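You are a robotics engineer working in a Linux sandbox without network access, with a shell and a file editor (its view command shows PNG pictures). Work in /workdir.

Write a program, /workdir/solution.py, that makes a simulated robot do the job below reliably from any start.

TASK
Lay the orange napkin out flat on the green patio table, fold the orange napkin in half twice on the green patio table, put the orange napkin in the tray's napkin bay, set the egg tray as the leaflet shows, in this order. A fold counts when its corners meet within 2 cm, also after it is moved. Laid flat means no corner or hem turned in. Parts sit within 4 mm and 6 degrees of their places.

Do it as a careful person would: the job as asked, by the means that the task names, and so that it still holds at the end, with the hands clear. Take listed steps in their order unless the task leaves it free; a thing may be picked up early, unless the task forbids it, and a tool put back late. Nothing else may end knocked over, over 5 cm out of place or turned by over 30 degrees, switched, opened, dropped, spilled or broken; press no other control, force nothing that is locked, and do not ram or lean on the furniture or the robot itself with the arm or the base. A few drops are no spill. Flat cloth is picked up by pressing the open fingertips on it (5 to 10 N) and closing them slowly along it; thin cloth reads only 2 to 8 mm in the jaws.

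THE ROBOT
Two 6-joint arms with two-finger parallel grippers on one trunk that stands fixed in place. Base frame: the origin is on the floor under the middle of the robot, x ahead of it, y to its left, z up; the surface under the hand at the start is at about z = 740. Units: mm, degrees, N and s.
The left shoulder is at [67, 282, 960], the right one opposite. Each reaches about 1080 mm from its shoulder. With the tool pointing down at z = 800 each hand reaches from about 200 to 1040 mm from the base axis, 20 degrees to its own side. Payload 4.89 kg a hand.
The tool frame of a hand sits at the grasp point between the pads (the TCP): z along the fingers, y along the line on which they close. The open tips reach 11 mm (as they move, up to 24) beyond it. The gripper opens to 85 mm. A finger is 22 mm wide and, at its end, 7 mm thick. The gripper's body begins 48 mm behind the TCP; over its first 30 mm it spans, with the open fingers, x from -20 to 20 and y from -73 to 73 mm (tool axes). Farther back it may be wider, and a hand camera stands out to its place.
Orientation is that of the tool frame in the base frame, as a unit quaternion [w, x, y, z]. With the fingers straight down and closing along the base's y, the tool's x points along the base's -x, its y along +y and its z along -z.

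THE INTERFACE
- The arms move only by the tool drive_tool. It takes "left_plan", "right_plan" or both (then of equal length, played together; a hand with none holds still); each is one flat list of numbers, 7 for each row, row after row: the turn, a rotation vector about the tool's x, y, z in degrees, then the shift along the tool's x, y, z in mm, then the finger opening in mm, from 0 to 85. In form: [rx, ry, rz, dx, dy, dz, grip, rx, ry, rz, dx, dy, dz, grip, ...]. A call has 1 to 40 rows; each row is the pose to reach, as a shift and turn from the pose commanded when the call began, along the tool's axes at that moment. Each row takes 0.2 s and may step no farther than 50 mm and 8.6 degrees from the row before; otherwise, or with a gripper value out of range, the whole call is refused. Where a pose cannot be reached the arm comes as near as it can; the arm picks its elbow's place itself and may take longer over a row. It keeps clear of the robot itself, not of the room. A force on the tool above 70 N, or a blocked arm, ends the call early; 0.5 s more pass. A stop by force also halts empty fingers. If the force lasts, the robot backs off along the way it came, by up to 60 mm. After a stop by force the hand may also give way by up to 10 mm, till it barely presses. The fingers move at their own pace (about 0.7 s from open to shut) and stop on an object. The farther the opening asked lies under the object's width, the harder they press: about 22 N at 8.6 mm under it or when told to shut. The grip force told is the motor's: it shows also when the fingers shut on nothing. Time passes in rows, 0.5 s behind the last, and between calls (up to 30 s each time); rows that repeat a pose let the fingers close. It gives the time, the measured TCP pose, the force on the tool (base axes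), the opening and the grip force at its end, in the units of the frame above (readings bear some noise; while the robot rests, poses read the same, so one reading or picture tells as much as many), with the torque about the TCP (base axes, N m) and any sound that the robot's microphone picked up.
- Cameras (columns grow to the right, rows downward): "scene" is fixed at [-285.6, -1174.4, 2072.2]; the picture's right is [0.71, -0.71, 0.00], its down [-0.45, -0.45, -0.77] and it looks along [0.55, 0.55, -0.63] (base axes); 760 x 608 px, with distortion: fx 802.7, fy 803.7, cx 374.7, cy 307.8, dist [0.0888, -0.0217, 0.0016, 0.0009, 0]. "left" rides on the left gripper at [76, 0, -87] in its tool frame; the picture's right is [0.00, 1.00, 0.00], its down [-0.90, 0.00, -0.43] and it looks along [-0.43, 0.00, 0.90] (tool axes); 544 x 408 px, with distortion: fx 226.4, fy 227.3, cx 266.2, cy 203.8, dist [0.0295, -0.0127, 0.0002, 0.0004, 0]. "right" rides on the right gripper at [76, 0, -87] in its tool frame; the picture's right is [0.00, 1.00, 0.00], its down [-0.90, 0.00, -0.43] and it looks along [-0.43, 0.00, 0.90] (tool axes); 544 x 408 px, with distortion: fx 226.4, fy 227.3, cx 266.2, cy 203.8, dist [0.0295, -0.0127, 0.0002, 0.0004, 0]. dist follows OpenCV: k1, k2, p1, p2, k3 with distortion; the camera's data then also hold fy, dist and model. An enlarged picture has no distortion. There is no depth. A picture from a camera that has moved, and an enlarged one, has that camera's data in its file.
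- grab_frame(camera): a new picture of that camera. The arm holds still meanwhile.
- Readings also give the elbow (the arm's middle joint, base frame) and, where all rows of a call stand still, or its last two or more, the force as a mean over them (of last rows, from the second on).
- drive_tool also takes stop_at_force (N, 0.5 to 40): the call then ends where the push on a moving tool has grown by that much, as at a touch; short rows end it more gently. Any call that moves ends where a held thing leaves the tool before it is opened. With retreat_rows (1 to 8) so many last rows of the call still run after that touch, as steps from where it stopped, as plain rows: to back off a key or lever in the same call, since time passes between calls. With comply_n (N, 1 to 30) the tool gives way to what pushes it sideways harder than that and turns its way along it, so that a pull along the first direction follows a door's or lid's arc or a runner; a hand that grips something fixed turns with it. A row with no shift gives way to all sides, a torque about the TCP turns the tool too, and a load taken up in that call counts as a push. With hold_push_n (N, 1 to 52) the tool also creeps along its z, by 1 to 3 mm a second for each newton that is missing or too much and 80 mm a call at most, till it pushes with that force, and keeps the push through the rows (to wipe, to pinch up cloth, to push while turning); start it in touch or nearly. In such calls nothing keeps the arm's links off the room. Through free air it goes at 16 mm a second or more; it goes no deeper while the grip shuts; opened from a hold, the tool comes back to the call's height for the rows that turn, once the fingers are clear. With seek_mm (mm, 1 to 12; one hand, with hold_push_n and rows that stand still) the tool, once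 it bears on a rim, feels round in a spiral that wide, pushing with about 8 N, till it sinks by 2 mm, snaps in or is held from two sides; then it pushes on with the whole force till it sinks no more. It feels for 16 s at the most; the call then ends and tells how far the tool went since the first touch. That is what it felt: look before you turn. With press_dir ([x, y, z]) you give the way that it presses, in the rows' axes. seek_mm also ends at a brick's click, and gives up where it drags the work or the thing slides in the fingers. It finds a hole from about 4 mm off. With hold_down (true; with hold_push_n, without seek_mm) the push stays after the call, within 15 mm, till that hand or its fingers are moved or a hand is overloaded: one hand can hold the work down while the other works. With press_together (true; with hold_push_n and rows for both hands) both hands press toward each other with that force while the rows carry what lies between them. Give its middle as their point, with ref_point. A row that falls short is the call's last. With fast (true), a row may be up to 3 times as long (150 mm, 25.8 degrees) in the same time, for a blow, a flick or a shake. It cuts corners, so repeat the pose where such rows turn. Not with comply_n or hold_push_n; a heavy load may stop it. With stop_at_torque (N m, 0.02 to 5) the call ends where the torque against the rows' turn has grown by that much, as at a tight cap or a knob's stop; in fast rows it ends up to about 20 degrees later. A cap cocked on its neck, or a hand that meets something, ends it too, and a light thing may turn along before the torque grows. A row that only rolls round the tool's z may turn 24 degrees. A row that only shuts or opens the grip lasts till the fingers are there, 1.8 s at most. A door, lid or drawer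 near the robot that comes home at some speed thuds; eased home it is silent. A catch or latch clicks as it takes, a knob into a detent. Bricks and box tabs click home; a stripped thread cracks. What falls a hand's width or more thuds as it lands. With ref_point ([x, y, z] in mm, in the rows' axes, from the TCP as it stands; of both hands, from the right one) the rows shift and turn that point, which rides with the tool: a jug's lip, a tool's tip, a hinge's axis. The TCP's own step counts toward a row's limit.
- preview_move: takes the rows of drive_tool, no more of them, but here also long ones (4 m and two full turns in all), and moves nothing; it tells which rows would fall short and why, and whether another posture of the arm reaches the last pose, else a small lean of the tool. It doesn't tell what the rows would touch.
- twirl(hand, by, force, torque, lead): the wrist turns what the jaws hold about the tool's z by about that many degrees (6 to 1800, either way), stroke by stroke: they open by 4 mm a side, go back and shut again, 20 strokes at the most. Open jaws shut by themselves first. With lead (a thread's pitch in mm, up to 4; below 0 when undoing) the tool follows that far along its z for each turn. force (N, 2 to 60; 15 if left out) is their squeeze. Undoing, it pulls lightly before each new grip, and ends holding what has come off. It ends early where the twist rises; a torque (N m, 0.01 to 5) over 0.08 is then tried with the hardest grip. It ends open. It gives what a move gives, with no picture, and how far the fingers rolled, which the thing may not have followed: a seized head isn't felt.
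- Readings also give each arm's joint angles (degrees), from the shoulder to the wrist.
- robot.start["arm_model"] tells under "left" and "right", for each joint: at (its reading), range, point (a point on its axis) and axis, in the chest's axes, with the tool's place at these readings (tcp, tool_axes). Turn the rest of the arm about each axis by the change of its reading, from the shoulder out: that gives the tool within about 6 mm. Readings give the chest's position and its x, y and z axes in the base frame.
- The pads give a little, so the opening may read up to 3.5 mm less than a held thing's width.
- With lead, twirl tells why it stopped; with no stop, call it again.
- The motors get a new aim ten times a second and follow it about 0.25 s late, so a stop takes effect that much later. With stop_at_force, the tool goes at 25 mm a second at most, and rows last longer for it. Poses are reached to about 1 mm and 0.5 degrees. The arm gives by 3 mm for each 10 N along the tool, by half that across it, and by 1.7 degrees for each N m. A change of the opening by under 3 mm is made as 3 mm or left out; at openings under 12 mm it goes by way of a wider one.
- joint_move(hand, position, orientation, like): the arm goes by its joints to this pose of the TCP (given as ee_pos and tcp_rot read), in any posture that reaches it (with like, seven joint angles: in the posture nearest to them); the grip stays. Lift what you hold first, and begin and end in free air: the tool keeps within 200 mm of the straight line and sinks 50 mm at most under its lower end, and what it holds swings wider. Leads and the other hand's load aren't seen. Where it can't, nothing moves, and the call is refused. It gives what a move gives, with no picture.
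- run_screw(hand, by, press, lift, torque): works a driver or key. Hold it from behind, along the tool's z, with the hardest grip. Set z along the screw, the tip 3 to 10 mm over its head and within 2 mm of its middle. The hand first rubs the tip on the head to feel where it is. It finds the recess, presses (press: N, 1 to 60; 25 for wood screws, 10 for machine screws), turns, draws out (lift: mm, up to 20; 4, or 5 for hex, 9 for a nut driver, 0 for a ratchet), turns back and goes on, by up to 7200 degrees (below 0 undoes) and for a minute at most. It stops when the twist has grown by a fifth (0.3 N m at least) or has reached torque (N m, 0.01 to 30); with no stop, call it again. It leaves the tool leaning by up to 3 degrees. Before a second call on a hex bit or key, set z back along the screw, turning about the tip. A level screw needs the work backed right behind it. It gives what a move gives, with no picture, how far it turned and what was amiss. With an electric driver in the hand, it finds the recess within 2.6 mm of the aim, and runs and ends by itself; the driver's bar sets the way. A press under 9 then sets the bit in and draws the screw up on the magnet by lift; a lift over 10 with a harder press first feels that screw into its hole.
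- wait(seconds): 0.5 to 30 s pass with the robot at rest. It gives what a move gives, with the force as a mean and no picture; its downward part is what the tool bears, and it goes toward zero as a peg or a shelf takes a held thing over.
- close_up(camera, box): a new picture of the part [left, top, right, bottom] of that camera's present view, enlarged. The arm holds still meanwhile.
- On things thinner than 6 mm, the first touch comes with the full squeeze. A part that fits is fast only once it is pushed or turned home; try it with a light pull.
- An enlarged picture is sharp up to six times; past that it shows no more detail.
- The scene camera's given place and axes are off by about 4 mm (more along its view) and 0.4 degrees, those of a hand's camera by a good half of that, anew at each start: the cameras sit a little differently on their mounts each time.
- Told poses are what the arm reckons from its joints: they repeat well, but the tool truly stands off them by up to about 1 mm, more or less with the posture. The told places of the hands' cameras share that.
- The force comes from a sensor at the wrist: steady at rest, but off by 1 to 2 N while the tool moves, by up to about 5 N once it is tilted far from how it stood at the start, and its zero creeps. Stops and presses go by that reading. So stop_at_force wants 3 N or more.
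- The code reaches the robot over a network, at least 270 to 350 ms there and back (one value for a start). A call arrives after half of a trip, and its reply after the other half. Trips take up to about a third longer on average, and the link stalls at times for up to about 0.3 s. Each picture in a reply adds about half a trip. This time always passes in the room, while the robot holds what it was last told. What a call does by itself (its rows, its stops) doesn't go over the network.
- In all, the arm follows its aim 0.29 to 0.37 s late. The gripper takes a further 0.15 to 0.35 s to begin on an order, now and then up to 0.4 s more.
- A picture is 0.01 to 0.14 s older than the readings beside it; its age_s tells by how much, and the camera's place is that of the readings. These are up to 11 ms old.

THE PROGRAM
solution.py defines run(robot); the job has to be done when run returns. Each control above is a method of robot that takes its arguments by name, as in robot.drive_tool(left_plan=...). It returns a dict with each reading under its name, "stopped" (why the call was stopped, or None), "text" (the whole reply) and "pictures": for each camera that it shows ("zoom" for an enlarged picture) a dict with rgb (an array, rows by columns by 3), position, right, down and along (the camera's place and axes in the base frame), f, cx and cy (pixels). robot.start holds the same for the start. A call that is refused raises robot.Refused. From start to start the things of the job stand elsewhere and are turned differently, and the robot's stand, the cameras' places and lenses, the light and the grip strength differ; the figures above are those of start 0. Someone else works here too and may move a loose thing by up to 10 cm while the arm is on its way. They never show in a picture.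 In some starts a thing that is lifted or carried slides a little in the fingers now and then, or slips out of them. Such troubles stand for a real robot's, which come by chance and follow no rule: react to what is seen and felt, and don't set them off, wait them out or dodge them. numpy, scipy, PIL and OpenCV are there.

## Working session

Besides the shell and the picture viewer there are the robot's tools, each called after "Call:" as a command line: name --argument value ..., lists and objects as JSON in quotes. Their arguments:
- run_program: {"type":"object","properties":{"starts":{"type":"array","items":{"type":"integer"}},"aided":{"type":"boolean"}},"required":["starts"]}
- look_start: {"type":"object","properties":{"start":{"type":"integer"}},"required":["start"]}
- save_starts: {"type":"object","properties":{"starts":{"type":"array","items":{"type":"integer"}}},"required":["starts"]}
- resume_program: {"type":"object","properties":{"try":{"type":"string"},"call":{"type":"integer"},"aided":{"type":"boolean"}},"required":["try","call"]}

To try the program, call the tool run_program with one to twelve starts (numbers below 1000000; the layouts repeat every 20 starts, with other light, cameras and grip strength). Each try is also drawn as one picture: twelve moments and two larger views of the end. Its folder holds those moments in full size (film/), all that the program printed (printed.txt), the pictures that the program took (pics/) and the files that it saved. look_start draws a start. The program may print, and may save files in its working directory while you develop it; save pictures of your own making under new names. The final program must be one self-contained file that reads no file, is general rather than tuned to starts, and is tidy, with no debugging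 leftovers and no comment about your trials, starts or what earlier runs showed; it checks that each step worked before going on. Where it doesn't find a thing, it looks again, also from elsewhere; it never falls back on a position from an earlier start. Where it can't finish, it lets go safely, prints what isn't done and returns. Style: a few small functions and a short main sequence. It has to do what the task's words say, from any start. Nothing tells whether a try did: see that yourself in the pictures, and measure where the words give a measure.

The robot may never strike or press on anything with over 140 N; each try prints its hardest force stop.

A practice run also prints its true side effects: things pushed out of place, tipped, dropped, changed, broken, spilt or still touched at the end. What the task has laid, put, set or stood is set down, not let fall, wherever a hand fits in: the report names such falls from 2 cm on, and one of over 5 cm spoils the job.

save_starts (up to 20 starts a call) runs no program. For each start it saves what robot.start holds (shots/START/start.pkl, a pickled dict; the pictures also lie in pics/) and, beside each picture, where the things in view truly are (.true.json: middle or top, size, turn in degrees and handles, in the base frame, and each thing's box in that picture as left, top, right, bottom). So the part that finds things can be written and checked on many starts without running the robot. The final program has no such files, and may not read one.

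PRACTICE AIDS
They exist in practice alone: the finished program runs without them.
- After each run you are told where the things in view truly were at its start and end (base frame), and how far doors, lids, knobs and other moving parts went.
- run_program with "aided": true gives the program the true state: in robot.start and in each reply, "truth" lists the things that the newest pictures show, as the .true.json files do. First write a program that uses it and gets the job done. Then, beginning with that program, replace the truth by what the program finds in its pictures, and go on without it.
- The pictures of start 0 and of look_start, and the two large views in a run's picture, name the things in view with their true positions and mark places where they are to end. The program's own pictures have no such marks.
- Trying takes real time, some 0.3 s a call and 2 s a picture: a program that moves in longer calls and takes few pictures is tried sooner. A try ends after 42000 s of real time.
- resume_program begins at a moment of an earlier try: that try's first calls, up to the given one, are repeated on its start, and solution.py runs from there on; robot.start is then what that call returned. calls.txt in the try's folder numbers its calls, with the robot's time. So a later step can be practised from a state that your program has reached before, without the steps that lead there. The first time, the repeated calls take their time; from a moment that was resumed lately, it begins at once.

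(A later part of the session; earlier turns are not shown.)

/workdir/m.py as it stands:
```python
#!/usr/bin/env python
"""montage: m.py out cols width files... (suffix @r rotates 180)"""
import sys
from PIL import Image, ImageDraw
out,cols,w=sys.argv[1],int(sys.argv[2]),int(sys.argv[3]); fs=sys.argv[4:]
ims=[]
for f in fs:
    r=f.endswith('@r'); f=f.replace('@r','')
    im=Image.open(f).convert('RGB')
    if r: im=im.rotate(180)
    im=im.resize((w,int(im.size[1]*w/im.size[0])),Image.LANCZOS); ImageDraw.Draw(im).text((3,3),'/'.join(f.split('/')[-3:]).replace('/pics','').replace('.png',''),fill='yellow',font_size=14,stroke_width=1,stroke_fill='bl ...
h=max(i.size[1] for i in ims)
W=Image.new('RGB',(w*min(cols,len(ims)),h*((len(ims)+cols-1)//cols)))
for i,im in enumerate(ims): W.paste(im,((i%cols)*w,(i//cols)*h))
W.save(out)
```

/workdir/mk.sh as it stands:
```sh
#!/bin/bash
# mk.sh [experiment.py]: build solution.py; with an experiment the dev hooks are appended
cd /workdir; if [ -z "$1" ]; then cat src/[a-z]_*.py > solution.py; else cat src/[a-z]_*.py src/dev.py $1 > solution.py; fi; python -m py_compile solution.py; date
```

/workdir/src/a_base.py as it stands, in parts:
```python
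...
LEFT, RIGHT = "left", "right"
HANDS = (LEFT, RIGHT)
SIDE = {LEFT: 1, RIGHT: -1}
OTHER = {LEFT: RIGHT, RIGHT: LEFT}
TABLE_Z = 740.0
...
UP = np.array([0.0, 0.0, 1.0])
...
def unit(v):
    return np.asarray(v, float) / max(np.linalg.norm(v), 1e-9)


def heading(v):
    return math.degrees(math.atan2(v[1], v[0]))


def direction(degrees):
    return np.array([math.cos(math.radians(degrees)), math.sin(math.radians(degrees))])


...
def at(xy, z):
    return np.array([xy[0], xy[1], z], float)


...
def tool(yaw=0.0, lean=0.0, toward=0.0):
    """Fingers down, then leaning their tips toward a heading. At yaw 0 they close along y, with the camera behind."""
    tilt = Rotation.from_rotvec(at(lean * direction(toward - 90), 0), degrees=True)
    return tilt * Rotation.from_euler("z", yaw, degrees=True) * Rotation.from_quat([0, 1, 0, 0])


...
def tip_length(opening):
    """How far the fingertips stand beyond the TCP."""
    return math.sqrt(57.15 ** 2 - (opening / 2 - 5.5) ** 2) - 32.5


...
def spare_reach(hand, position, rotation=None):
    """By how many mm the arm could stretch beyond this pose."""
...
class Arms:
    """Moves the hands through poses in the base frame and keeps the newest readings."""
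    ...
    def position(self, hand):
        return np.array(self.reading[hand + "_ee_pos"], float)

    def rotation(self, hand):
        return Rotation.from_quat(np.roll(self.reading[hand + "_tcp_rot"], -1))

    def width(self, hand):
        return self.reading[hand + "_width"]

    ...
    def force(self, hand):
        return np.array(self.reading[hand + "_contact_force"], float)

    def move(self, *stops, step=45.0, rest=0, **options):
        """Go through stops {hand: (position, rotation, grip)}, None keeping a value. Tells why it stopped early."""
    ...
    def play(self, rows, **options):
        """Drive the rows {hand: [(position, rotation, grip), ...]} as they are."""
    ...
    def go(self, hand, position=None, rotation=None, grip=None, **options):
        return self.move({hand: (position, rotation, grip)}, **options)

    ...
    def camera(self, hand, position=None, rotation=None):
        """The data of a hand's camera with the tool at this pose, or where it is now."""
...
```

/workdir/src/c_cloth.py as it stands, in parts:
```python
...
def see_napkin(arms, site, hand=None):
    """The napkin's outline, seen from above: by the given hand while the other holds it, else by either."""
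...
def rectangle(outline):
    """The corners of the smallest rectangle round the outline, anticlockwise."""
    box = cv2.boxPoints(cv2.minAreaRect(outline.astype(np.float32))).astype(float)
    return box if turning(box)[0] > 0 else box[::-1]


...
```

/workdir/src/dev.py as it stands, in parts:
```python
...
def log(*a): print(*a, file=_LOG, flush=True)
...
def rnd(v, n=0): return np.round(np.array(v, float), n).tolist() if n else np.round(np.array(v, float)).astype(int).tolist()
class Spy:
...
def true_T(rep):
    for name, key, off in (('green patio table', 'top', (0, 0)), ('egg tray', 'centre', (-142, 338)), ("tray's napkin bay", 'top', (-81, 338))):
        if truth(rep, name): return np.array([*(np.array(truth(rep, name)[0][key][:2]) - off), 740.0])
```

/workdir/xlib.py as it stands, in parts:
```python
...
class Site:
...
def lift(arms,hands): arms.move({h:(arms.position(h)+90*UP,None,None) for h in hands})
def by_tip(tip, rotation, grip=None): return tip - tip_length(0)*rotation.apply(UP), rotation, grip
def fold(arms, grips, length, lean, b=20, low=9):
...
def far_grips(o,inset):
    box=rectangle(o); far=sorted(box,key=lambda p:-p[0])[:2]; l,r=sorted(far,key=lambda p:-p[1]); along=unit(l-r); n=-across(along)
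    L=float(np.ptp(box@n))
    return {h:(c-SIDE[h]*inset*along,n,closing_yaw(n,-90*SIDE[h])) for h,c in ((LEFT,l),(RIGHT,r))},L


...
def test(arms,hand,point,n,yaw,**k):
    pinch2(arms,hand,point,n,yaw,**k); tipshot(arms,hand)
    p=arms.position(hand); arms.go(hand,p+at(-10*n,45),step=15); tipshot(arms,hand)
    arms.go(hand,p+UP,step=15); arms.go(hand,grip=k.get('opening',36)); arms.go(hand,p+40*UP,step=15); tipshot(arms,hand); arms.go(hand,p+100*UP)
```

View /workdir/v/a.png

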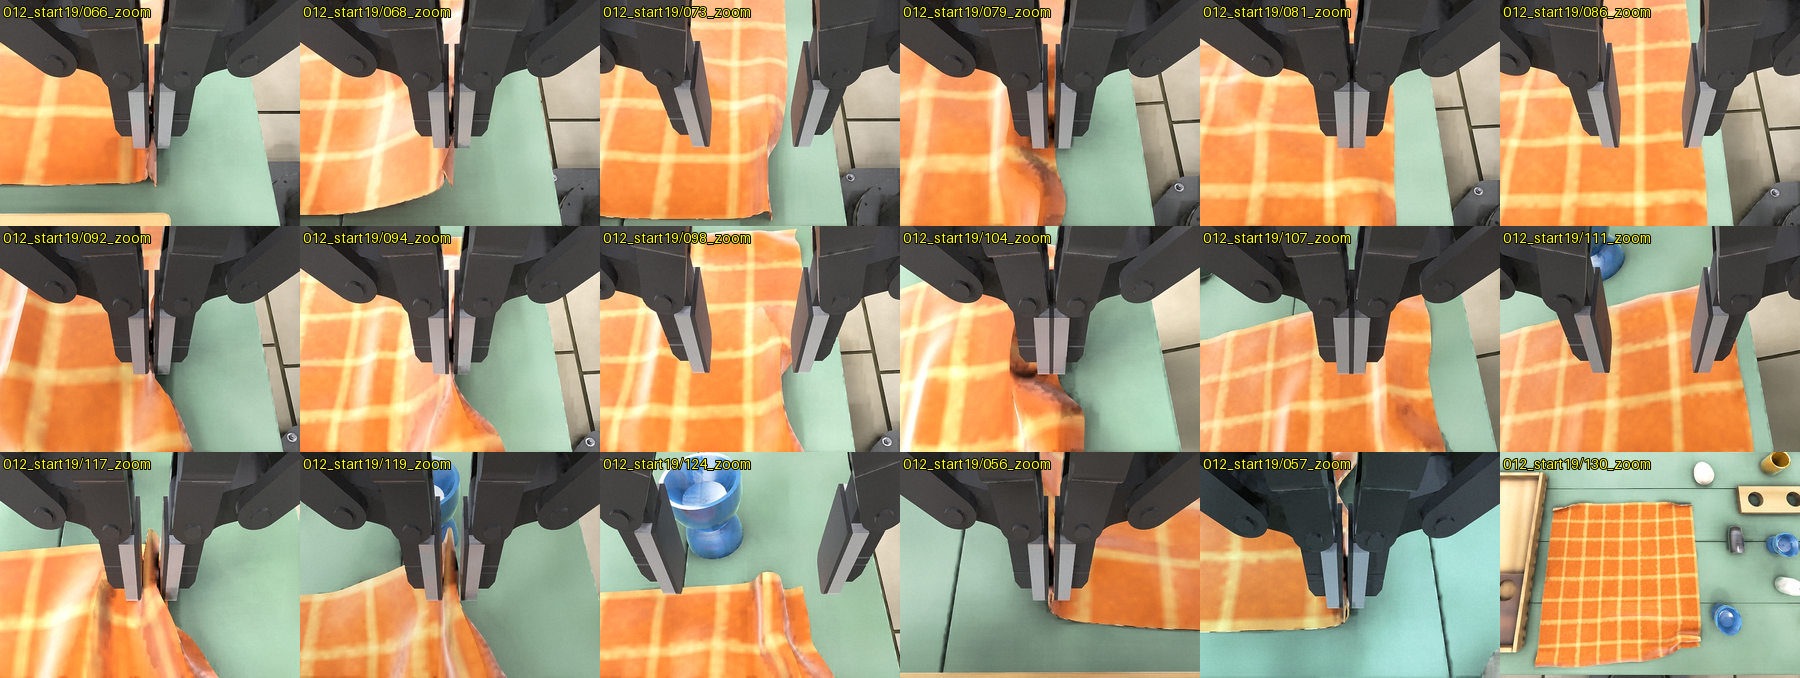

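```bash
cd /workdir
cat xlib.py > e8.py; cat >> e8.py <<'E'
def wipe(arms,spots,low=3.0):
    def P(d,z): return {h:by_tip(at(p+d*n,TABLE_Z+z),tool(yaw),0) for h,(p,n,yaw) in spots.items()}
    arms.move(P(-24,60),P(-24,10),step=30); arms.move(P(-22,7),P(-4,5),P(4,low),P(6,0.5),step=5,rest=2); lift(arms,list(spots))
def run(robot):
    robot=Spy(robot); arms=Arms(robot); arms.camera(LEFT)
    T=true_T(robot.start); site=Site(T); f=site.front
    held={h:arms.position(h)[:2] for h in HANDS}
    arms.move({h:(arms.position(h)-4*UP,None,None) for h in HANDS},{h:(None,None,16) for h in HANDS}); lift(arms,HANDS)
    wipe(arms,{h:(held[h]+[4,9*SIDE[h]],direction(0),-90*SIDE[h]) for h in HANDS})
    o=see_napkin(arms,site)
    g,L=far_grips(o,17); log('L',L)
    fold(arms,g,317,40,low=10)
    o=see_napkin(arms,site)
    x=rectangle(o)[:,0].min()+3
    n=direction(180)
    test(arms,LEFT,np.array([x,150]),n,-90,t=2.8)
    test(arms,LEFT,np.array([x,-115]),n,-90,bite=47,opening=36,push=8)
    test(arms,LEFT,np.array([x,20]),n,-90,bite=36,opening=46,t=2.8,push=8,steps=10)
    test(arms,LEFT,np.array([x+16,85+18]),direction(90),0,bite=36,opening=36,push=8)
    see_napkin(arms,site)
E
./mk.sh e8.py
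```

```text
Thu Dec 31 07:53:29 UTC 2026
```

Call:
resume_program --try "007_start19" --call 35 --aided true

```text
start 19: the program ran to its end; ended at 228 s after 65 calls; force stops 0; side effects: none; picture: runs/013_start19/film.png
truly, at the start (base frame, mm): orange napkin middle [598.0, 4.0, 758.0], its own corners [[576.0, 34.0, 741.0], [526.0, -36.0, 741.0], [689.0, -49.0, 741.0], [653.0, 80.0, 749.0]], 20% lying open; green patio table top [730.0, -30.0, 740.0], turned -90.0 degrees; tray's napkin bay top [649.0, 308.0, 746.0], turned -90.0 degrees; egg cup middle [470.0, -184.0, 762.0], turned -168.0 degrees; boiled egg middle [697.0, -178.0, 768.0], turned 21.0 degrees; egg cup middle [601.0, -314.0, 762.0], turned 21.0 degrees; boiled egg middle [754.0, -525.0, 768.0], turned 169.0 degrees; salt pot middle [524.0, -315.0, 767.0], turned 41.0 degrees; pepper pot middle [605.0, -225.0, 767.0], turned 113.0 degrees; honey pot middle [784.0, -333.0, 762.0], turned -180.0 degrees; honey pot lid middle [450.0, -368.0, 756.0], turned 95.0 degrees; egg tray middle [588.0, 308.0, 753.0], turned -90.0 degrees; leaflet middle [941.0, -217.0, 873.0], turned -96.0 degrees
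truly, at the end (base frame, mm): orange napkin middle [461.0, 7.0, 743.0], its own corners [[405.0, -144.0, 744.0], [399.0, -145.0, 741.0], [374.0, 162.0, 741.0], [369.0, 81.0, 741.0]], 50% lying open; green patio table top [730.0, -30.0, 740.0], turned -90.0 degrees; tray's napkin bay top [649.0, 308.0, 746.0], turned -90.0 degrees; egg cup middle [470.0, -184.0, 762.0], turned -168.0 degrees; boiled egg middle [760.0, -167.0, 760.0], turned 162.0 degrees; egg cup middle [601.0, -314.0, 762.0], turned 21.0 degrees; boiled egg middle [754.0, -525.0, 768.0], turned 169.0 degrees; salt pot middle [524.0, -315.0, 767.0], turned 41.0 degrees; pepper pot middle [613.0, -226.0, 755.0], turned 89.0 degrees; honey pot middle [784.0, -333.0, 762.0], turned -180.0 degrees; honey pot lid middle [450.0, -368.0, 756.0], turned 95.0 degrees; egg tray middle [588.0, 308.0, 753.0], turned -90.0 degrees
```

```bash
cd /workdir; for d in $(ls -dt runs/0* | head -1); do echo $d; grep "PINCH2\|close_up\|wipe\|fold\|pinch t" $d/log.txt | cut -c1-160; ./m.py v/a.png 6 300 $(ls $d/pics/*.png | tail -n +6 | sed 's/$/@r/') $(ls $d/pics/*.png | tail -n +4 | head -2| sed 's/$/@r/'); done
```

```text
runs/013_start19
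#6 wipe t=116.0 r=34 L[664.1, 157.8, 774.7] F[-0.2, -0.1, 0.6] w0.0 g15.5 R[666.7, -128.3, 774.6] F[0.3, 0.4, -0.6] w0.0 g16.4 
#7 wipe t=119.0 r=45 L[694.1, 158.3, 765.4] F[-0.8, -0.2, 1.3] w0.0 g15.4 R[696.2, -128.3, 765.6] F[-0.6, 0.0, 0.9] w0.0 g16.9 
#10 see_napkin close_up [[707, -137, 752], [397, -137, 741], [396, 178, 741], [702, 166, 753]] 0.97 753.0
#11 pinch t=129.1 r=65 L[695.9, 169.8, 767.1] F[-0.5, -0.2, 0.5] w36.7 g0.0 R[697.5, -117.0, 771.0] F[0.0, 0.1, -0.1] w36.0 g0.1 
#12 pinch t=130.7 r=71 L[697.3, 169.5, 764.2] F[-0.2, 0.0, 1.1] w36.7 g0.1 STOP stopped in row 3 (left hand): touch
#13 pinch t=132.6 r=78 R[697.4, -117.2, 764.7] F[0.7, 0.1, 0.4] w36.4 g0.1 STOP stopped in row 4 (right hand): touch
#14 pinch t=135.4 r=94 L[679.3, 167.6, 765.5] F[1.7, 0.3, 6.0] w2.9 g5.0 R[680.2, -118.1, 766.7] F[1.8, -0.6, 9.0] w1.6 g20.5 
#15 fold t=142.6 r=136 L[392.1, 168.5, 766.3] F[-1.2, -1.4, 0.7] w1.6 g2.7 R[391.0, -118.5, 765.0] F[-0.6, 0.2, 0.5] w1.6 g21.4 
#19 see_napkin close_up [[401, -137, 744], [394, -138, 741], [399, 178, 741], [398, 167, 745]] 0.51 754.0
PINCH2 {'opening': 36, 'bite': 26, 't': 2.8, 'push': 7, 'lean0': None} dz -0.5 w 1.6
#23 tipshot close_up [[401, -136, 744], [394, -137, 741], [412, 180, 741], [415, 168, 746]] 0.5 754.0
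#25 tipshot close_up [[401, -136, 744], [394, -137, 741], [409, 179, 741], [425, 168, 788]] 0.5 788.0
#29 tipshot close_up [[401, -137, 744], [394, -137, 741], [392, 179, 741], [395, 170, 747]] 0.51 754.0
PINCH2 {'opening': 36, 'bite': 47, 't': 0, 'push': 8, 'lean0': None} dz 1.5 w 3.2
#34 tipshot close_up [[435, -135, 749], [423, -137, 741], [389, 171, 741], [392, 163, 746]] 0.48 758.0
#36 tipshot close_up [[445, -134, 790], [441, -137, 770], [388, 168, 741], [390, 158, 746]] 0.47 797.0
#40 tipshot close_up [[416, -140, 746], [409, -140, 741], [388, 168, 741], [391, 159, 746]] 0.49 755.0
PINCH2 {'opening': 46, 'bite': 36, 't': 2.8, 'push': 8, 'lean0': None} dz -0.6 w 1.6
#45 tipshot close_up [[412, -140, 744], [404, -138, 741], [388, 161, 741], [391, 155, 745]] 0.47 757.0
#47 tipshot close_up [[409, -137, 742], [404, -139, 741], [389, 164, 741], [389, 143, 745]] 0.48 799.0
#51 tipshot close_up [[406, -144, 744], [401, -145, 741], [382, 170, 741], [381, 156, 747]] 0.5 756.0
PINCH2 {'opening': 36, 'bite': 36, 't': 0, 'push': 8, 'lean0': None} dz 1.8 w 2.9
#56 tipshot close_up [[404, -143, 744], [398, -144, 741], [376, 158, 741], [380, 120, 757]] 0.49 757.0
#58 tipshot close_up [[404, -143, 744], [398, -144, 741], [375, 160, 741], [372, 77, 741]] 0.48 796.0
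#62 tipshot close_up [[405, -144, 744], [399, -145, 741], [374, 162, 741], [369, 81, 741]] 0.5 764.0
#65 see_napkin close_up [[405, -144, 744], [399, -145, 741], [374, 162, 741], [369, 81, 741]] 0.5 764.0
```

View /workdir/v/a.png

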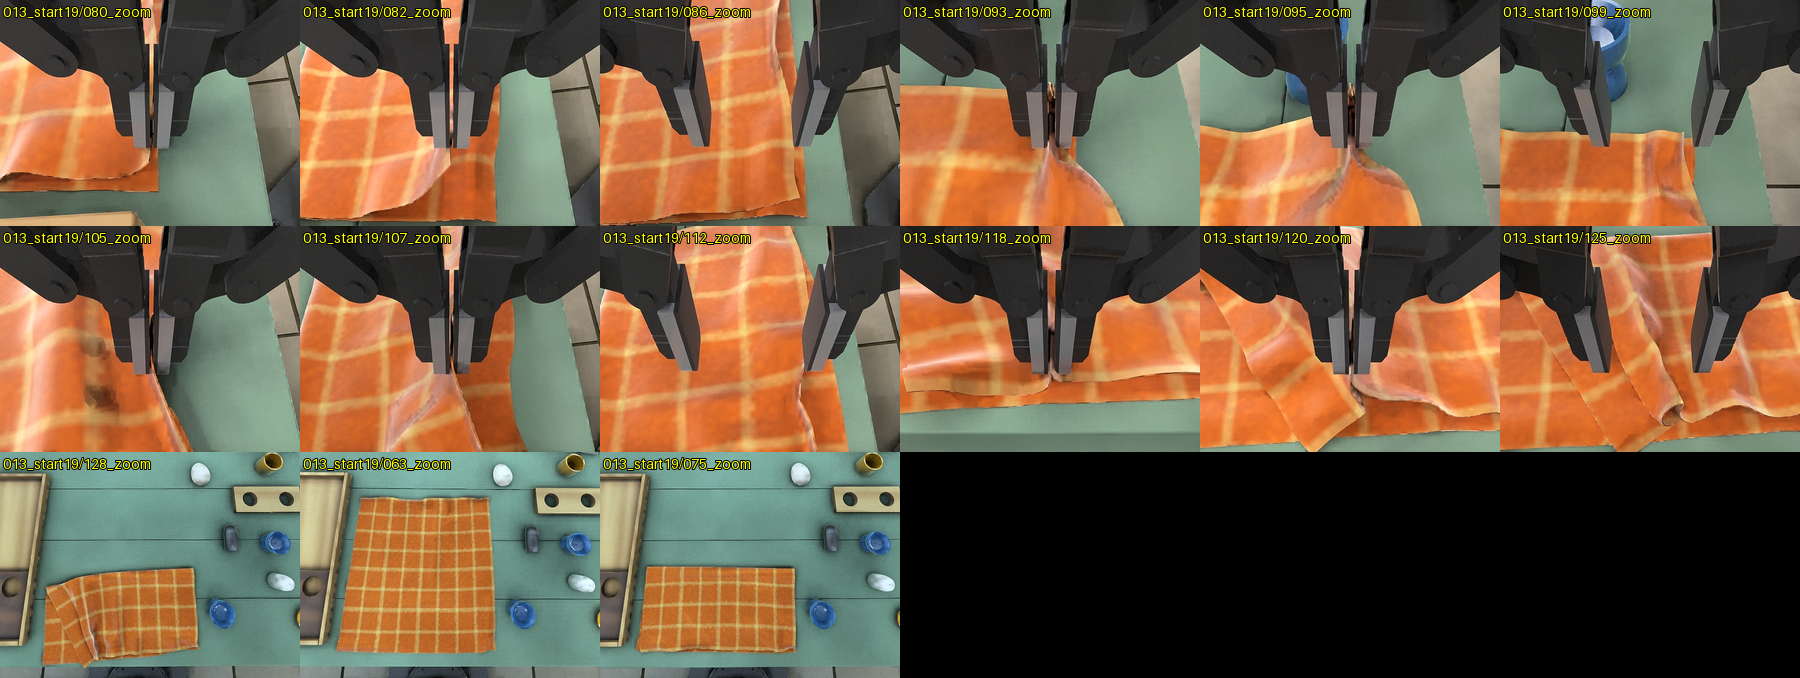

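```bash
cd /workdir
sed -n '50,58p' runs/013_start19/calls.txt | cut -c1-150; head -3 runs/013_start19/calls.txt | cut -c1-200; wc -l runs/013_start19/calls.txt
python - <<'E'
s=open('src/dev.py').read()
s=s.replace("""w{rep[h+'_width']} g{rep[h+'_grasp_force']}\"""","""w{rep[h+'_width']} M{rep[h+'_moment'][:2]}\"""")
open('src/dev.py','w').write(s)
E
grep -c "_moment" src/dev.py
cat xlib.py > e9.py; cat >> e9.py <<'E'
def sweep(arms,hand,point,n,yaw,w=36,bite=26):
    def pose(t,dz):
        th=math.degrees(math.asin(t/(w+7))); rot=tool(yaw,th,heading(-n)); s,c=math.sin(math.radians(th)),math.cos(math.radians(th))
        return at(point-bite*n+w/2*c*n,TABLE_Z+dz-w/2*s)-tip_length(w)*rot.apply(UP),rot,w
    arms.move({hand:pose(0,90)},{hand:pose(0,9)})
    arms.go(hand,*pose(0,-6),step=4,stop_at_force=3.5)
    for push,ts in ((8,(0,.8,1.4,2.0,2.6,3.4)),(18,(3.4,2.6,2.0,1.4,.8,0))):
        for t in ts:
            r=arms.rotation(hand); dz=(arms.position(hand)+tip_length(w)*r.apply(UP))[2]+w/2*(-r.apply(UP)[:2]@n)-TABLE_Z
            arms.play({hand:[pose(t,dz)]*4},hold_push_n=push)
            r=arms.rotation(hand); dz=(arms.position(hand)+tip_length(w)*r.apply(UP))[2]+w/2*(-r.apply(UP)[:2]@n)-TABLE_Z
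            log('SWEEP',push,t,'t_meas',round(float(-r.apply(UP)[:2]@n*(w+7)),2),'inner z',round(dz,2),arms.reading[hand+'_moment'],rnd(arms.force(hand),1),arms.width(hand))
    lift(arms,[hand])
def run(robot):
    robot=Spy(robot); arms=Arms(robot); arms.camera(LEFT)
    T=true_T(robot.start); site=Site(T); f=site.front
    x=396; n=direction(180)
    sweep(arms,LEFT,np.array([x,20]),n,-90)
    test(arms,LEFT,np.array([x+2,150]),n,-90,t=1.4,bite=28,opening=38,push=8)
    test(arms,LEFT,np.array([x-2,-115]),n,-90,t=1.7,bite=28,opening=38,push=18)
    test(arms,LEFT,np.array([x-2,20]),n,-90,bite=30,opening=40,t=1.2,push=18)
E
./mk.sh e9.py
```

```text
50 142.6 s drive_tool
51 144.2 s drive_tool
52 146.8 s drive_tool
53 150.6 s drive_tool
54 151.1 s close_up
55 155.4 s drive_tool
56 157.3 s drive_tool
57 160.2 s drive_tool
58 160.6 s close_up
1 2.3 s drive_tool
2 2.6 s close_up
3 6.5 s drive_tool
100 runs/013_start19/calls.txt
1
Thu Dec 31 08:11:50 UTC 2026
```

Call:
resume_program --try "013_start19" --call 53 --aided true

```text
start 19: the program ran to its end; ended at 235 s after 51 calls; force stops 0; side effects: none; picture: runs/014_start19/film.png
truly, at the start (base frame, mm): orange napkin middle [598.0, 4.0, 758.0], its own corners [[576.0, 34.0, 741.0], [526.0, -36.0, 741.0], [689.0, -49.0, 741.0], [653.0, 80.0, 749.0]], 20% lying open; green patio table top [730.0, -30.0, 740.0], turned -90.0 degrees; tray's napkin bay top [649.0, 308.0, 746.0], turned -90.0 degrees; egg cup middle [470.0, -184.0, 762.0], turned -168.0 degrees; boiled egg middle [697.0, -178.0, 768.0], turned 21.0 degrees; egg cup middle [601.0, -314.0, 762.0], turned 21.0 degrees; boiled egg middle [754.0, -525.0, 768.0], turned 169.0 degrees; salt pot middle [524.0, -315.0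, 767.0], turned 41.0 degrees; pepper pot middle [605.0, -225.0, 767.0], turned 113.0 degrees; honey pot middle [784.0, -333.0, 762.0], turned -180.0 degrees; honey pot lid middle [450.0, -368.0, 756.0], turned 95.0 degrees; egg tray middle [588.0, 308.0, 753.0], turned -90.0 degrees; leaflet middle [941.0, -217.0, 873.0], turned -96.0 degrees
truly, at the end (base frame, mm): orange napkin middle [472.0, 21.0, 743.0], its own corners [[397.0, -118.0, 742.0], [397.0, -118.0, 741.0], [389.0, 155.0, 742.0], [391.0, 151.0, 746.0]], 46% lying open; green patio table top [730.0, -30.0, 740.0], turned -90.0 degrees; tray's napkin bay top [649.0, 308.0, 746.0], turned -90.0 degrees; egg cup middle [470.0, -184.0, 762.0], turned -168.0 degrees; boiled egg middle [760.0, -167.0, 760.0], turned 162.0 degrees; egg cup middle [601.0, -314.0, 762.0], turned 21.0 degrees; boiled egg middle [754.0, -525.0, 768.0], turned 169.0 degrees; salt pot middle [524.0, -315.0, 767.0], turned 41.0 degrees; pepper pot middle [613.0, -226.0, 755.0], turned 89.0 degrees; honey pot middle [784.0, -333.0, 762.0], turned -180.0 degrees; honey pot lid middle [450.0, -368.0, 756.0], turned 95.0 degrees; egg tray middle [588.0, 308.0, 753.0], turned -90.0 degrees
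```

```bash
cd /workdir; for d in $(ls -dt runs/0* | head -1); do echo $d; grep "PINCH2\|close_up\|SWEEP\|pinch2 t" $d/log.txt | cut -c1-160; ./m.py v/a.png 5 320 $(ls $d/pics/*.png | tail -n +4 | sed 's/$/@r/'); done
```

```text
runs/014_start19
SWEEP 8 0 t_meas 0.12 inner z 1.09 [0.05, -0.15, -0.02] [0.2, -0.8, 7.6] 36.0
SWEEP 8 0.8 t_meas 0.91 inner z 0.72 [0.03, -0.23, -0.02] [0.3, -1.3, 7.6] 36.7
SWEEP 8 1.4 t_meas 1.22 inner z 0.85 [0.02, -0.24, -0.01] [0.3, -0.7, 8.1] 36.4
SWEEP 8 2.0 t_meas 1.7 inner z 1.06 [0.1, 0.13, -0.02] [-1.7, -0.4, 8.7] 36.4
SWEEP 8 2.6 t_meas 2.67 inner z 2.0 [0.1, 0.14, -0.01] [-1.8, -0.1, 8.2] 36.4
SWEEP 8 3.4 t_meas 3.04 inner z 2.66 [-0.02, 0.16, 0.02] [-2.2, -0.5, 8.7] 36.4
SWEEP 18 3.4 t_meas 3.16 inner z 2.62 [0.11, 0.36, -0.02] [-3.0, -0.1, 16.7] 36.7
SWEEP 18 2.6 t_meas 2.68 inner z 2.1 [0.12, 0.42, 0.02] [-3.2, -1.5, 18.2] 37.3
SWEEP 18 2.0 t_meas 2.13 inner z 1.45 [0.0, 0.37, 0.0] [-3.2, -1.0, 17.0] 37.3
SWEEP 18 1.4 t_meas 1.46 inner z 1.16 [-0.06, 0.28, -0.02] [-2.4, -0.9, 18.7] 36.7
SWEEP 18 0.8 t_meas 1.22 inner z 0.65 [0.11, -0.01, 0.02] [-2.1, -1.7, 18.3] 37.3
SWEEP 18 0 t_meas 0.61 inner z 0.19 [0.02, -0.36, 0.03] [1.9, 2.0, 18.6] 38.3
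#19 pinch2 t=184.1 r=135 L[405.5, 149.7, 773.9] F[-0.2, -0.6, 0.4] w38.9 M[0.06, -0.04] 
#20 pinch2 t=186.0 r=143 L[406.8, 149.6, 764.0] F[-0.8, -0.5, 1.7] w38.9 M[0.06, -0.12] STOP stopped in row 5 (left hand): touch
#21 pinch2 t=188.9 r=168 L[423.7, 149.8, 765.4] F[-1.1, -1.2, 3.9] w3.6 M[0.06, -0.13] 
PINCH2 {'opening': 38, 'bite': 28, 't': 1.4, 'push': 8, 'lean0': None} dz 0.2 w 3.6
#22 tipshot close_up [[400, -134, 744], [393, -135, 741], [425, 172, 746], [425, 167, 746]] 0.48 759.0
#24 tipshot close_up [[396, -124, 744], [389, -125, 741], [435, 173, 789], [435, 168, 788]] 0.46 800.0
#28 tipshot close_up [[396, -125, 744], [389, -125, 741], [410, 178, 745], [409, 171, 746]] 0.49 757.0
#30 pinch2 t=201.7 r=243 L[401.6, -115.4, 773.6] F[-0.4, -0.3, 0.9] w38.3 M[0.03, -0.08] 
#31 pinch2 t=203.6 r=252 L[402.8, -115.1, 763.9] F[0.2, -0.4, 1.9] w38.3 M[0.04, -0.04] STOP stopped in row 4 (left hand): touch
#32 pinch2 t=206.5 r=280 L[418.1, -116.1, 765.0] F[-6.6, -0.9, 16.1] w6.5 M[0.15, -0.08] 
PINCH2 {'opening': 38, 'bite': 28, 't': 1.7, 'push': 18, 'lean0': None} dz -0.1 w 6.5
#33 tipshot close_up [[418, -126, 745], [418, -126, 740], [410, 179, 745], [409, 172, 746]] 0.48 757.0
#35 tipshot close_up [[430, -125, 783], [431, -125, 777], [410, 181, 745], [408, 172, 746]] 0.47 793.0
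#39 tipshot close_up [[405, -130, 743], [406, -129, 741], [410, 181, 745], [408, 172, 746]] 0.5 754.0
#41 pinch2 t=219.2 r=357 L[403.3, 19.5, 771.8] F[0.0, -0.3, 0.3] w40.3 M[0.02, -0.02] 
#42 pinch2 t=221.0 r=366 L[403.7, 19.7, 763.2] F[-0.2, -0.4, 1.3] w40.9 M[0.07, -0.07] STOP stopped in row 4 (left hand): touch
#43 pinch2 t=223.8 r=394 L[422.3, 18.6, 765.3] F[-5.4, -0.2, 17.5] w5.9 M[0.06, -0.14] 
PINCH2 {'opening': 40, 'bite': 30, 't': 1.2, 'push': 18, 'lean0': None} dz -0.3 w 5.9
#44 tipshot close_up [[397, -125, 742], [397, -125, 741], [392, 163, 741], [393, 156, 744]] 0.47 764.0
#46 tipshot close_up [[394, -112, 742], [393, -110, 741], [386, 148, 741], [390, 142, 742]] 0.44 800.0
#50 tipshot close_up [[397, -118, 742], [397, -118, 741], [389, 155, 742], [391, 151, 746]] 0.46 763.0
```

View /workdir/v/a.png

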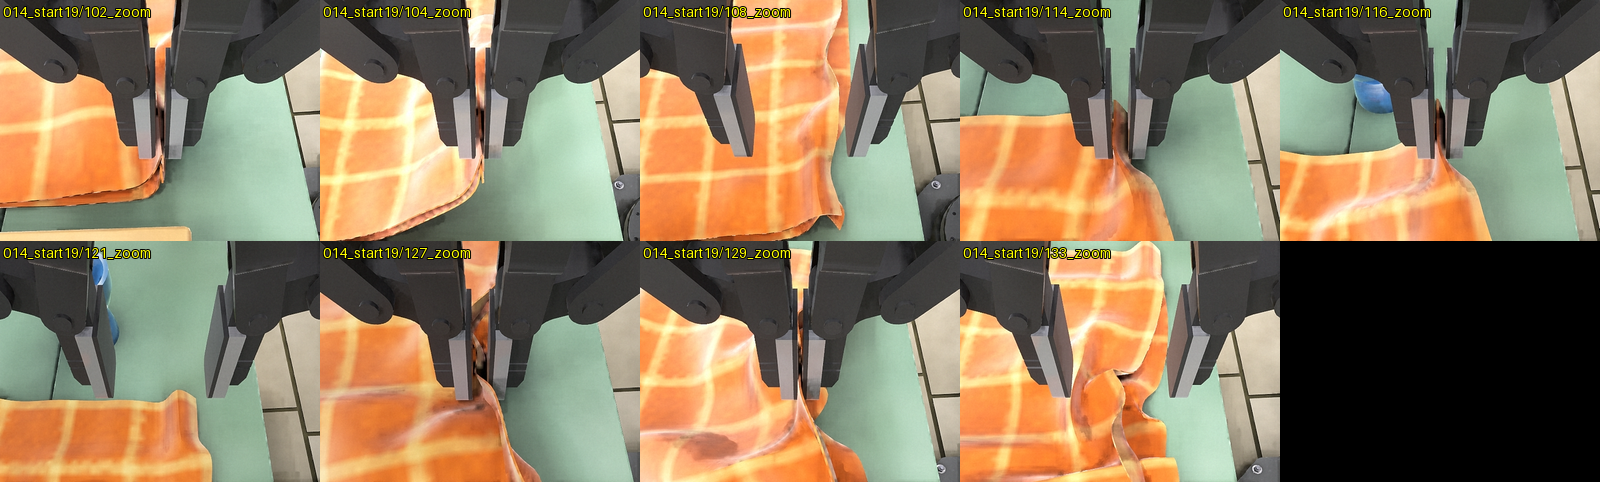

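```bash
cd /workdir
python - <<'E'
import pickle,json
s=pickle.load(open('shots/0/start.pkl','rb'))
print(json.dumps(s['arm_model'])[:3000]); print([k for k in s])
E
./m.py v/a.png 2 760 runs/010_start19/film/09* runs/011_start19/pics/106_scene.png
```

```text
{"left": {"at": [-3.13, 16.22, 0.0, 90.04, 106.25, 89.96, -3.11], "range": [[-170.0, 170.0], [-95.0, 112.0], [0.0, 0.0], [2.0, 164.0], [-66.0, 273.0], [-170.0, 170.0], [-175.0, 175.0]], "point": [[60.0, 420.0, 0.0], [67.6, 282.2, 0.0], [67.6, 282.2, 0.0], [179.0, 419.5, 408.1], [554.7, 440.1, 298.3], [561.6, 313.3, 298.3], [661.5, 318.7, 198.2]], "axis": [[0.0, 0.0, -1.0], [-0.0547, 0.9985, 0.0], [0.0, 0.0, 0.0], [-0.0547, 0.9985, 0.0], [0.0547, -0.9985, 0.0], [0.9985, 0.0547, -0.0004], [0.0003, 0.0007, 1.0]], "slides": [false, false, false, false, false, false, false], "tcp": [661.4, 318.6, 56.2], "tool_axes": [[-1.0, -0.0004, 0.0003], [-0.0004, 1.0, -0.0007], [-0.0003, -0.0007, -1.0]]}, "right": {"at": [5.26, 17.34, 0.0, 84.09, 101.42, 90.0, 5.27], "range": [[-170.0, 170.0], [-95.0, 112.0], [0.0, 0.0], [2.0, 164.0], [-66.0, 273.0], [-170.0, 170.0], [-175.0, 175.0]], "point": [[60.0, -420.0, 0.0], [47.3, -282.6, 0.0], [47.3, -282.6, 0.0], [185.5, -401.4, 405.7], [568.1, -366.2, 328.0], [556.5, -239.7, 328.0], [656.0, -230.5, 227.9]], "axis": [[0.0, 0.0, 1.0], [-0.0918, 0.9958, 0.0], [0.0, 0.0, 0.0], [-0.0918, 0.9958, 0.0], [0.0918, -0.9958, 0.0], [-0.9958, -0.0918, 0.0002], [-0.0002, 0.0, -1.0]], "slides": [false, false, false, false, false, false, false], "tcp": [656.0, -230.5, 85.9], "tool_axes": [[-1.0, 0.0001, 0.0002], [0.0001, 1.0, 0.0], [-0.0002, 0.0, -1.0]]}}
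['stopped', 'text', 'time', 'left_ee_pos', 'left_tcp_rot', 'left_contact_force', 'left_moment', 'left_width', 'left_grasp_force', 'left_joint angles', 'left_elbow', 'right_ee_pos', 'right_tcp_rot', 'right_contact_force', 'right_moment', 'right_width', 'right_grasp_force', 'right_joint angles', 'right_elbow', 'chest position', 'chest axes', 'pictures', 'arm_model']
```

View /workdir/v/a.png

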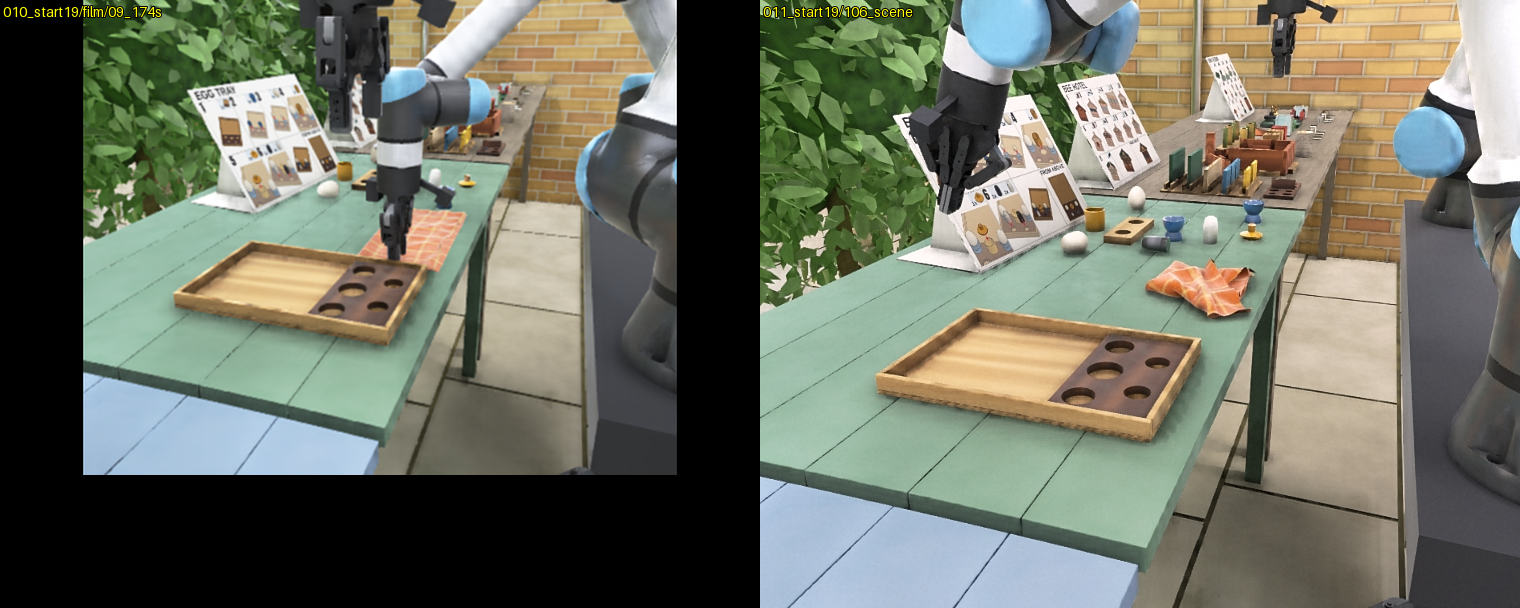

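```bash
cd /workdir && cat > kin.py <<'E'
import pickle, sys
exec(open('/workdir/src/a_base.py').read())
AM=pickle.load(open('/workdir/shots/0/start.pkl','rb'))['arm_model']
J=[0,1,3,4,5,6]
def fk(hand,q):
    m=AM[hand]; R=np.eye(3); t=np.zeros(3); pts=[]; axs=[]
    for k,j in enumerate(J):
        p=np.array(m['point'][j])+[0,0,960]; a=unit(m['axis'][j])
        pts.append(R@p+t); axs.append(R@a)
        r=Rotation.from_rotvec(a*math.radians(q[k]-m['at'][j])).as_matrix()
        t=R@(p-r@p)+t; R=R@r
    return R@(np.array(m['tcp'])+[0,0,960])+t, R@np.array(m['tool_axes']).T, pts, axs
def ik(hand,pos,rot,q=None):
    q=np.array([AM[hand]['at'][j] for j in J]) if q is None else np.array(q)
    G=rot.as_matrix()
    for _ in range(60):
        p,R,pts,axs=fk(hand,q)
        e=np.r_[pos-p,300*Rotation.from_matrix(G@R.T).as_rotvec()]
        if np.linalg.norm(e)<0.3: break
        Jm=np.array([np.r_[np.cross(a,p-c),300*a] for a,c in zip(axs,pts)]).T
        d=np.degrees(np.linalg.solve(Jm.T@Jm+25*np.eye(6),Jm.T@e)); q=q+d*min(1,15/np.abs(d).max())
        q=np.clip(q,[AM[hand]['range'][j][0] for j in J],[AM[hand]['range'][j][1] for j in J])
    return q,np.linalg.norm(e)
def capsules(hand,q):
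    p,R,pts,axs=fk(hand,q); inw=unit(pts[4]-pts[3]); x,y,z=R.T
    f=unit(pts[5]-pts[4])
    return [(pts[1],pts[2]+131*inw,56),(pts[2],pts[2]+131*inw,62),(pts[2],pts[3],45),(pts[3]-20*inw,pts[4],42),(pts[4]-20*f,pts[5],42),(pts[5]-20*z,p-115*z,42),
            (p-70*z-42*y,p-70*z+42*y,24),(p-50*z,p+12*z,13),(p-100*z+76*x,p-100*z+30*x,30)]
def clearance(ql,qr):
    def samp(c): return np.array([[*(a+s*(b-a)),r] for a,b,r in c for s in np.linspace(0,1,12)])
    A,B=samp(capsules(LEFT,ql)),samp(capsules(RIGHT,qr))
    D=np.linalg.norm(A[:,None,:3]-B[None,:,:3],axis=2)-A[:,None,3]-B[None,:,3]
    i,j=np.unravel_index(D.argmin(),D.shape); return D.min(),i//12,j//12
TS=[(830,20),(730,-80),(680,120),(780,20),(830,70),(880,-80),(780,120),(830,120),(680,70),(780,-30),(730,70),(730,-30),(880,120),(680,-80)]
E
cat > t2.py <<'E'
exec(open('kin.py').read())
def leaned(yaw,v): return tool(yaw,float(np.linalg.norm(v)),heading(v))
for sn,sf in ((25,0),(20,10)):
  print('splay',sn,sf)
  for T in TS:
    out=[]
    for near in HANDS:
        for d in (1,-1):  # outward normal of picked edge
            q={h:None for h in HANDS}; cl=999; sp=999; er=0
            for a in (0,45,90,135,180):
                y=T[1]+10+d*138*math.cos(math.radians(a)); z=750+125*math.sin(math.radians(a))
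                for h,x,s in ((near,T[0]-355+45,sn),(OTHER[near],T[0]-355+172,-sf)):
                    rot=leaned(0,np.array([s+1e-6,d*35*min(1,max(0,(a-45)/105))])); pos=np.array([x,y,z])-24.4*rot.apply(UP)
                    q[h],e=ik(h,pos,rot,q[h]); er=max(er,e); sp=min(sp,spare_reach(h,pos,rot))
                cl=min(cl,clearance(q[LEFT],q[RIGHT])[0])
            out.append(f"near={near[0]} d={d:+d} sp{sp:4.0f} cl{cl:4.0f}{'!' if er>1 else ' '}")
    print(T,' | '.join(out))
E
python t2.py
```

```text
splay 25 0
(830, 20) near=l d=+1 sp  89 cl  34  | near=l d=-1 sp -36 cl   4! | near=r d=+1 sp  12 cl  34  | near=r d=-1 sp 101 cl  34 
(730, -80) near=l d=+1 sp  98 cl  34  | near=l d=-1 sp 106 cl  34  | near=r d=+1 sp -13 cl  17! | near=r d=-1 sp 126 cl  34 
(680, 120) near=l d=+1 sp 105 cl  34  | near=l d=-1 sp -42 cl   7! | near=r d=+1 sp 185 cl  34  | near=r d=-1 sp  50 cl  -1 
(780, 20) near=l d=+1 sp 124 cl  34  | near=l d=-1 sp  -6 cl  32! | near=r d=+1 sp  43 cl  34  | near=r d=-1 sp 120 cl  34 
(830, 70) near=l d=+1 sp  53 cl  34  | near=l d=-1 sp -76 cl  25! | near=r d=+1 sp  50 cl  34  | near=r d=-1 sp  54 cl  34 
(880, -80) near=l d=+1 sp  43 cl  34  | near=l d=-1 sp   9 cl  34  | near=r d=+1 sp -99 cl  37! | near=r d=-1 sp  25 cl  34 
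(780, 120) near=l d=+1 sp  47 cl  34  | near=l d=-1 sp -91 cl  34! | near=r d=+1 sp 122 cl  34  | near=r d=-1 sp  24 cl  34 
(830, 120) near=l d=+1 sp  15 cl  34  | near=l d=-1 sp-118 cl  37! | near=r d=+1 sp  88 cl  34  | near=r d=-1 sp   7 cl  34 
(680, 70) near=l d=+1 sp 147 cl  34  | near=l d=-1 sp   3 cl   0! | near=r d=+1 sp 143 cl  34  | near=r d=-1 sp 100 cl   4 
(780, -30) near=l d=+1 sp 130 cl  34  | near=l d=-1 sp  35 cl  34  | near=r d=+1 sp   2 cl  34  | near=r d=-1 sp 131 cl  34 
(730, 70) near=l d=+1 sp 118 cl  34  | near=l d=-1 sp -21 cl  12! | near=r d=+1 sp 114 cl  34  | near=r d=-1 sp  88 cl  34 
(730, -30) near=l d=+1 sp 146 cl  34  | near=l d=-1 sp  64 cl  34  | near=r d=+1 sp  30 cl  34  | near=r d=-1 sp 165 cl  34 
(880, 120) near=l d=+1 sp -18 cl   9! | near=l d=-1 sp-147 cl  37! | near=r d=+1 sp  52 cl  34  | near=r d=-1 sp -13 cl  35!
(680, -80) near=l d=+1 sp 110 cl   8  | near=l d=-1 sp 135 cl  34  | near=r d=+1 sp  12 cl   3! | near=r d=-1 sp 156 cl  34 
splay 20 10
(830, 20) near=l d=+1 sp  54 cl  45  | near=l d=-1 sp -68 cl  13! | near=r d=+1 sp -22 cl -19! | near=r d=-1 sp  89 cl  45 
(730, -80) near=l d=+1 sp  88 cl  45  | near=l d=-1 sp  74 cl  45  | near=r d=+1 sp -41 cl  -2! | near=r d=-1 sp  95 cl  45 
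(680, 120) near=l d=+1 sp  78 cl  45  | near=l d=-1 sp -67 cl  20! | near=r d=+1 sp 153 cl  45  | near=r d=-1 sp  43 cl  12 
(780, 20) near=l d=+1 sp  90 cl  45  | near=l d=-1 sp -37 cl -10! | near=r d=+1 sp  10 cl  45  | near=r d=-1 sp 109 cl  45 
(830, 70) near=l d=+1 sp  19 cl  45  | near=l d=-1 sp-108 cl  25! | near=r d=+1 sp  15 cl  45  | near=r d=-1 sp  43 cl  45 
(880, -80) near=l d=+1 sp  30 cl  45  | near=l d=-1 sp -28 cl -24! | near=r d=+1 sp-132 cl  39! | near=r d=-1 sp -11 cl  29!
(780, 120) near=l d=+1 sp  16 cl  45  | near=l d=-1 sp-119 cl  35! | near=r d=+1 sp  86 cl  45  | near=r d=-1 sp  14 cl  45 
(830, 120) near=l d=+1 sp -18 cl   6! | near=l d=-1 sp-148 cl  49! | near=r d=+1 sp  51 cl  45  | near=r d=-1 sp  -4 cl  45 
(680, 70) near=l d=+1 sp 118 cl  45  | near=l d=-1 sp -23 cl   1! | near=r d=+1 sp 113 cl  45  | near=r d=-1 sp  92 cl  16 
(780, -30) near=l d=+1 sp 119 cl  45  | near=l d=-1 sp   3 cl  45  | near=r d=+1 sp -29 cl -13! | near=r d=-1 sp  97 cl  45 
(730, 70) near=l d=+1 sp  87 cl  45  | near=l d=-1 sp -49 cl   4! | near=r d=+1 sp  82 cl  45  | near=r d=-1 sp  78 cl  45 
(730, -30) near=l d=+1 sp 137 cl  45  | near=l d=-1 sp  34 cl  45  | near=r d=+1 sp   1 cl  45  | near=r d=-1 sp 132 cl  45 
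(880, 120) near=l d=+1 sp -52 cl   7! | near=l d=-1 sp-179 cl  49! | near=r d=+1 sp  13 cl  45  | near=r d=-1 sp -25 cl  47!
(680, -80) near=l d=+1 sp 102 cl  18  | near=l d=-1 sp 104 cl  45  | near=r d=+1 sp -14 cl -33! | near=r d=-1 sp 126 cl  45 
```

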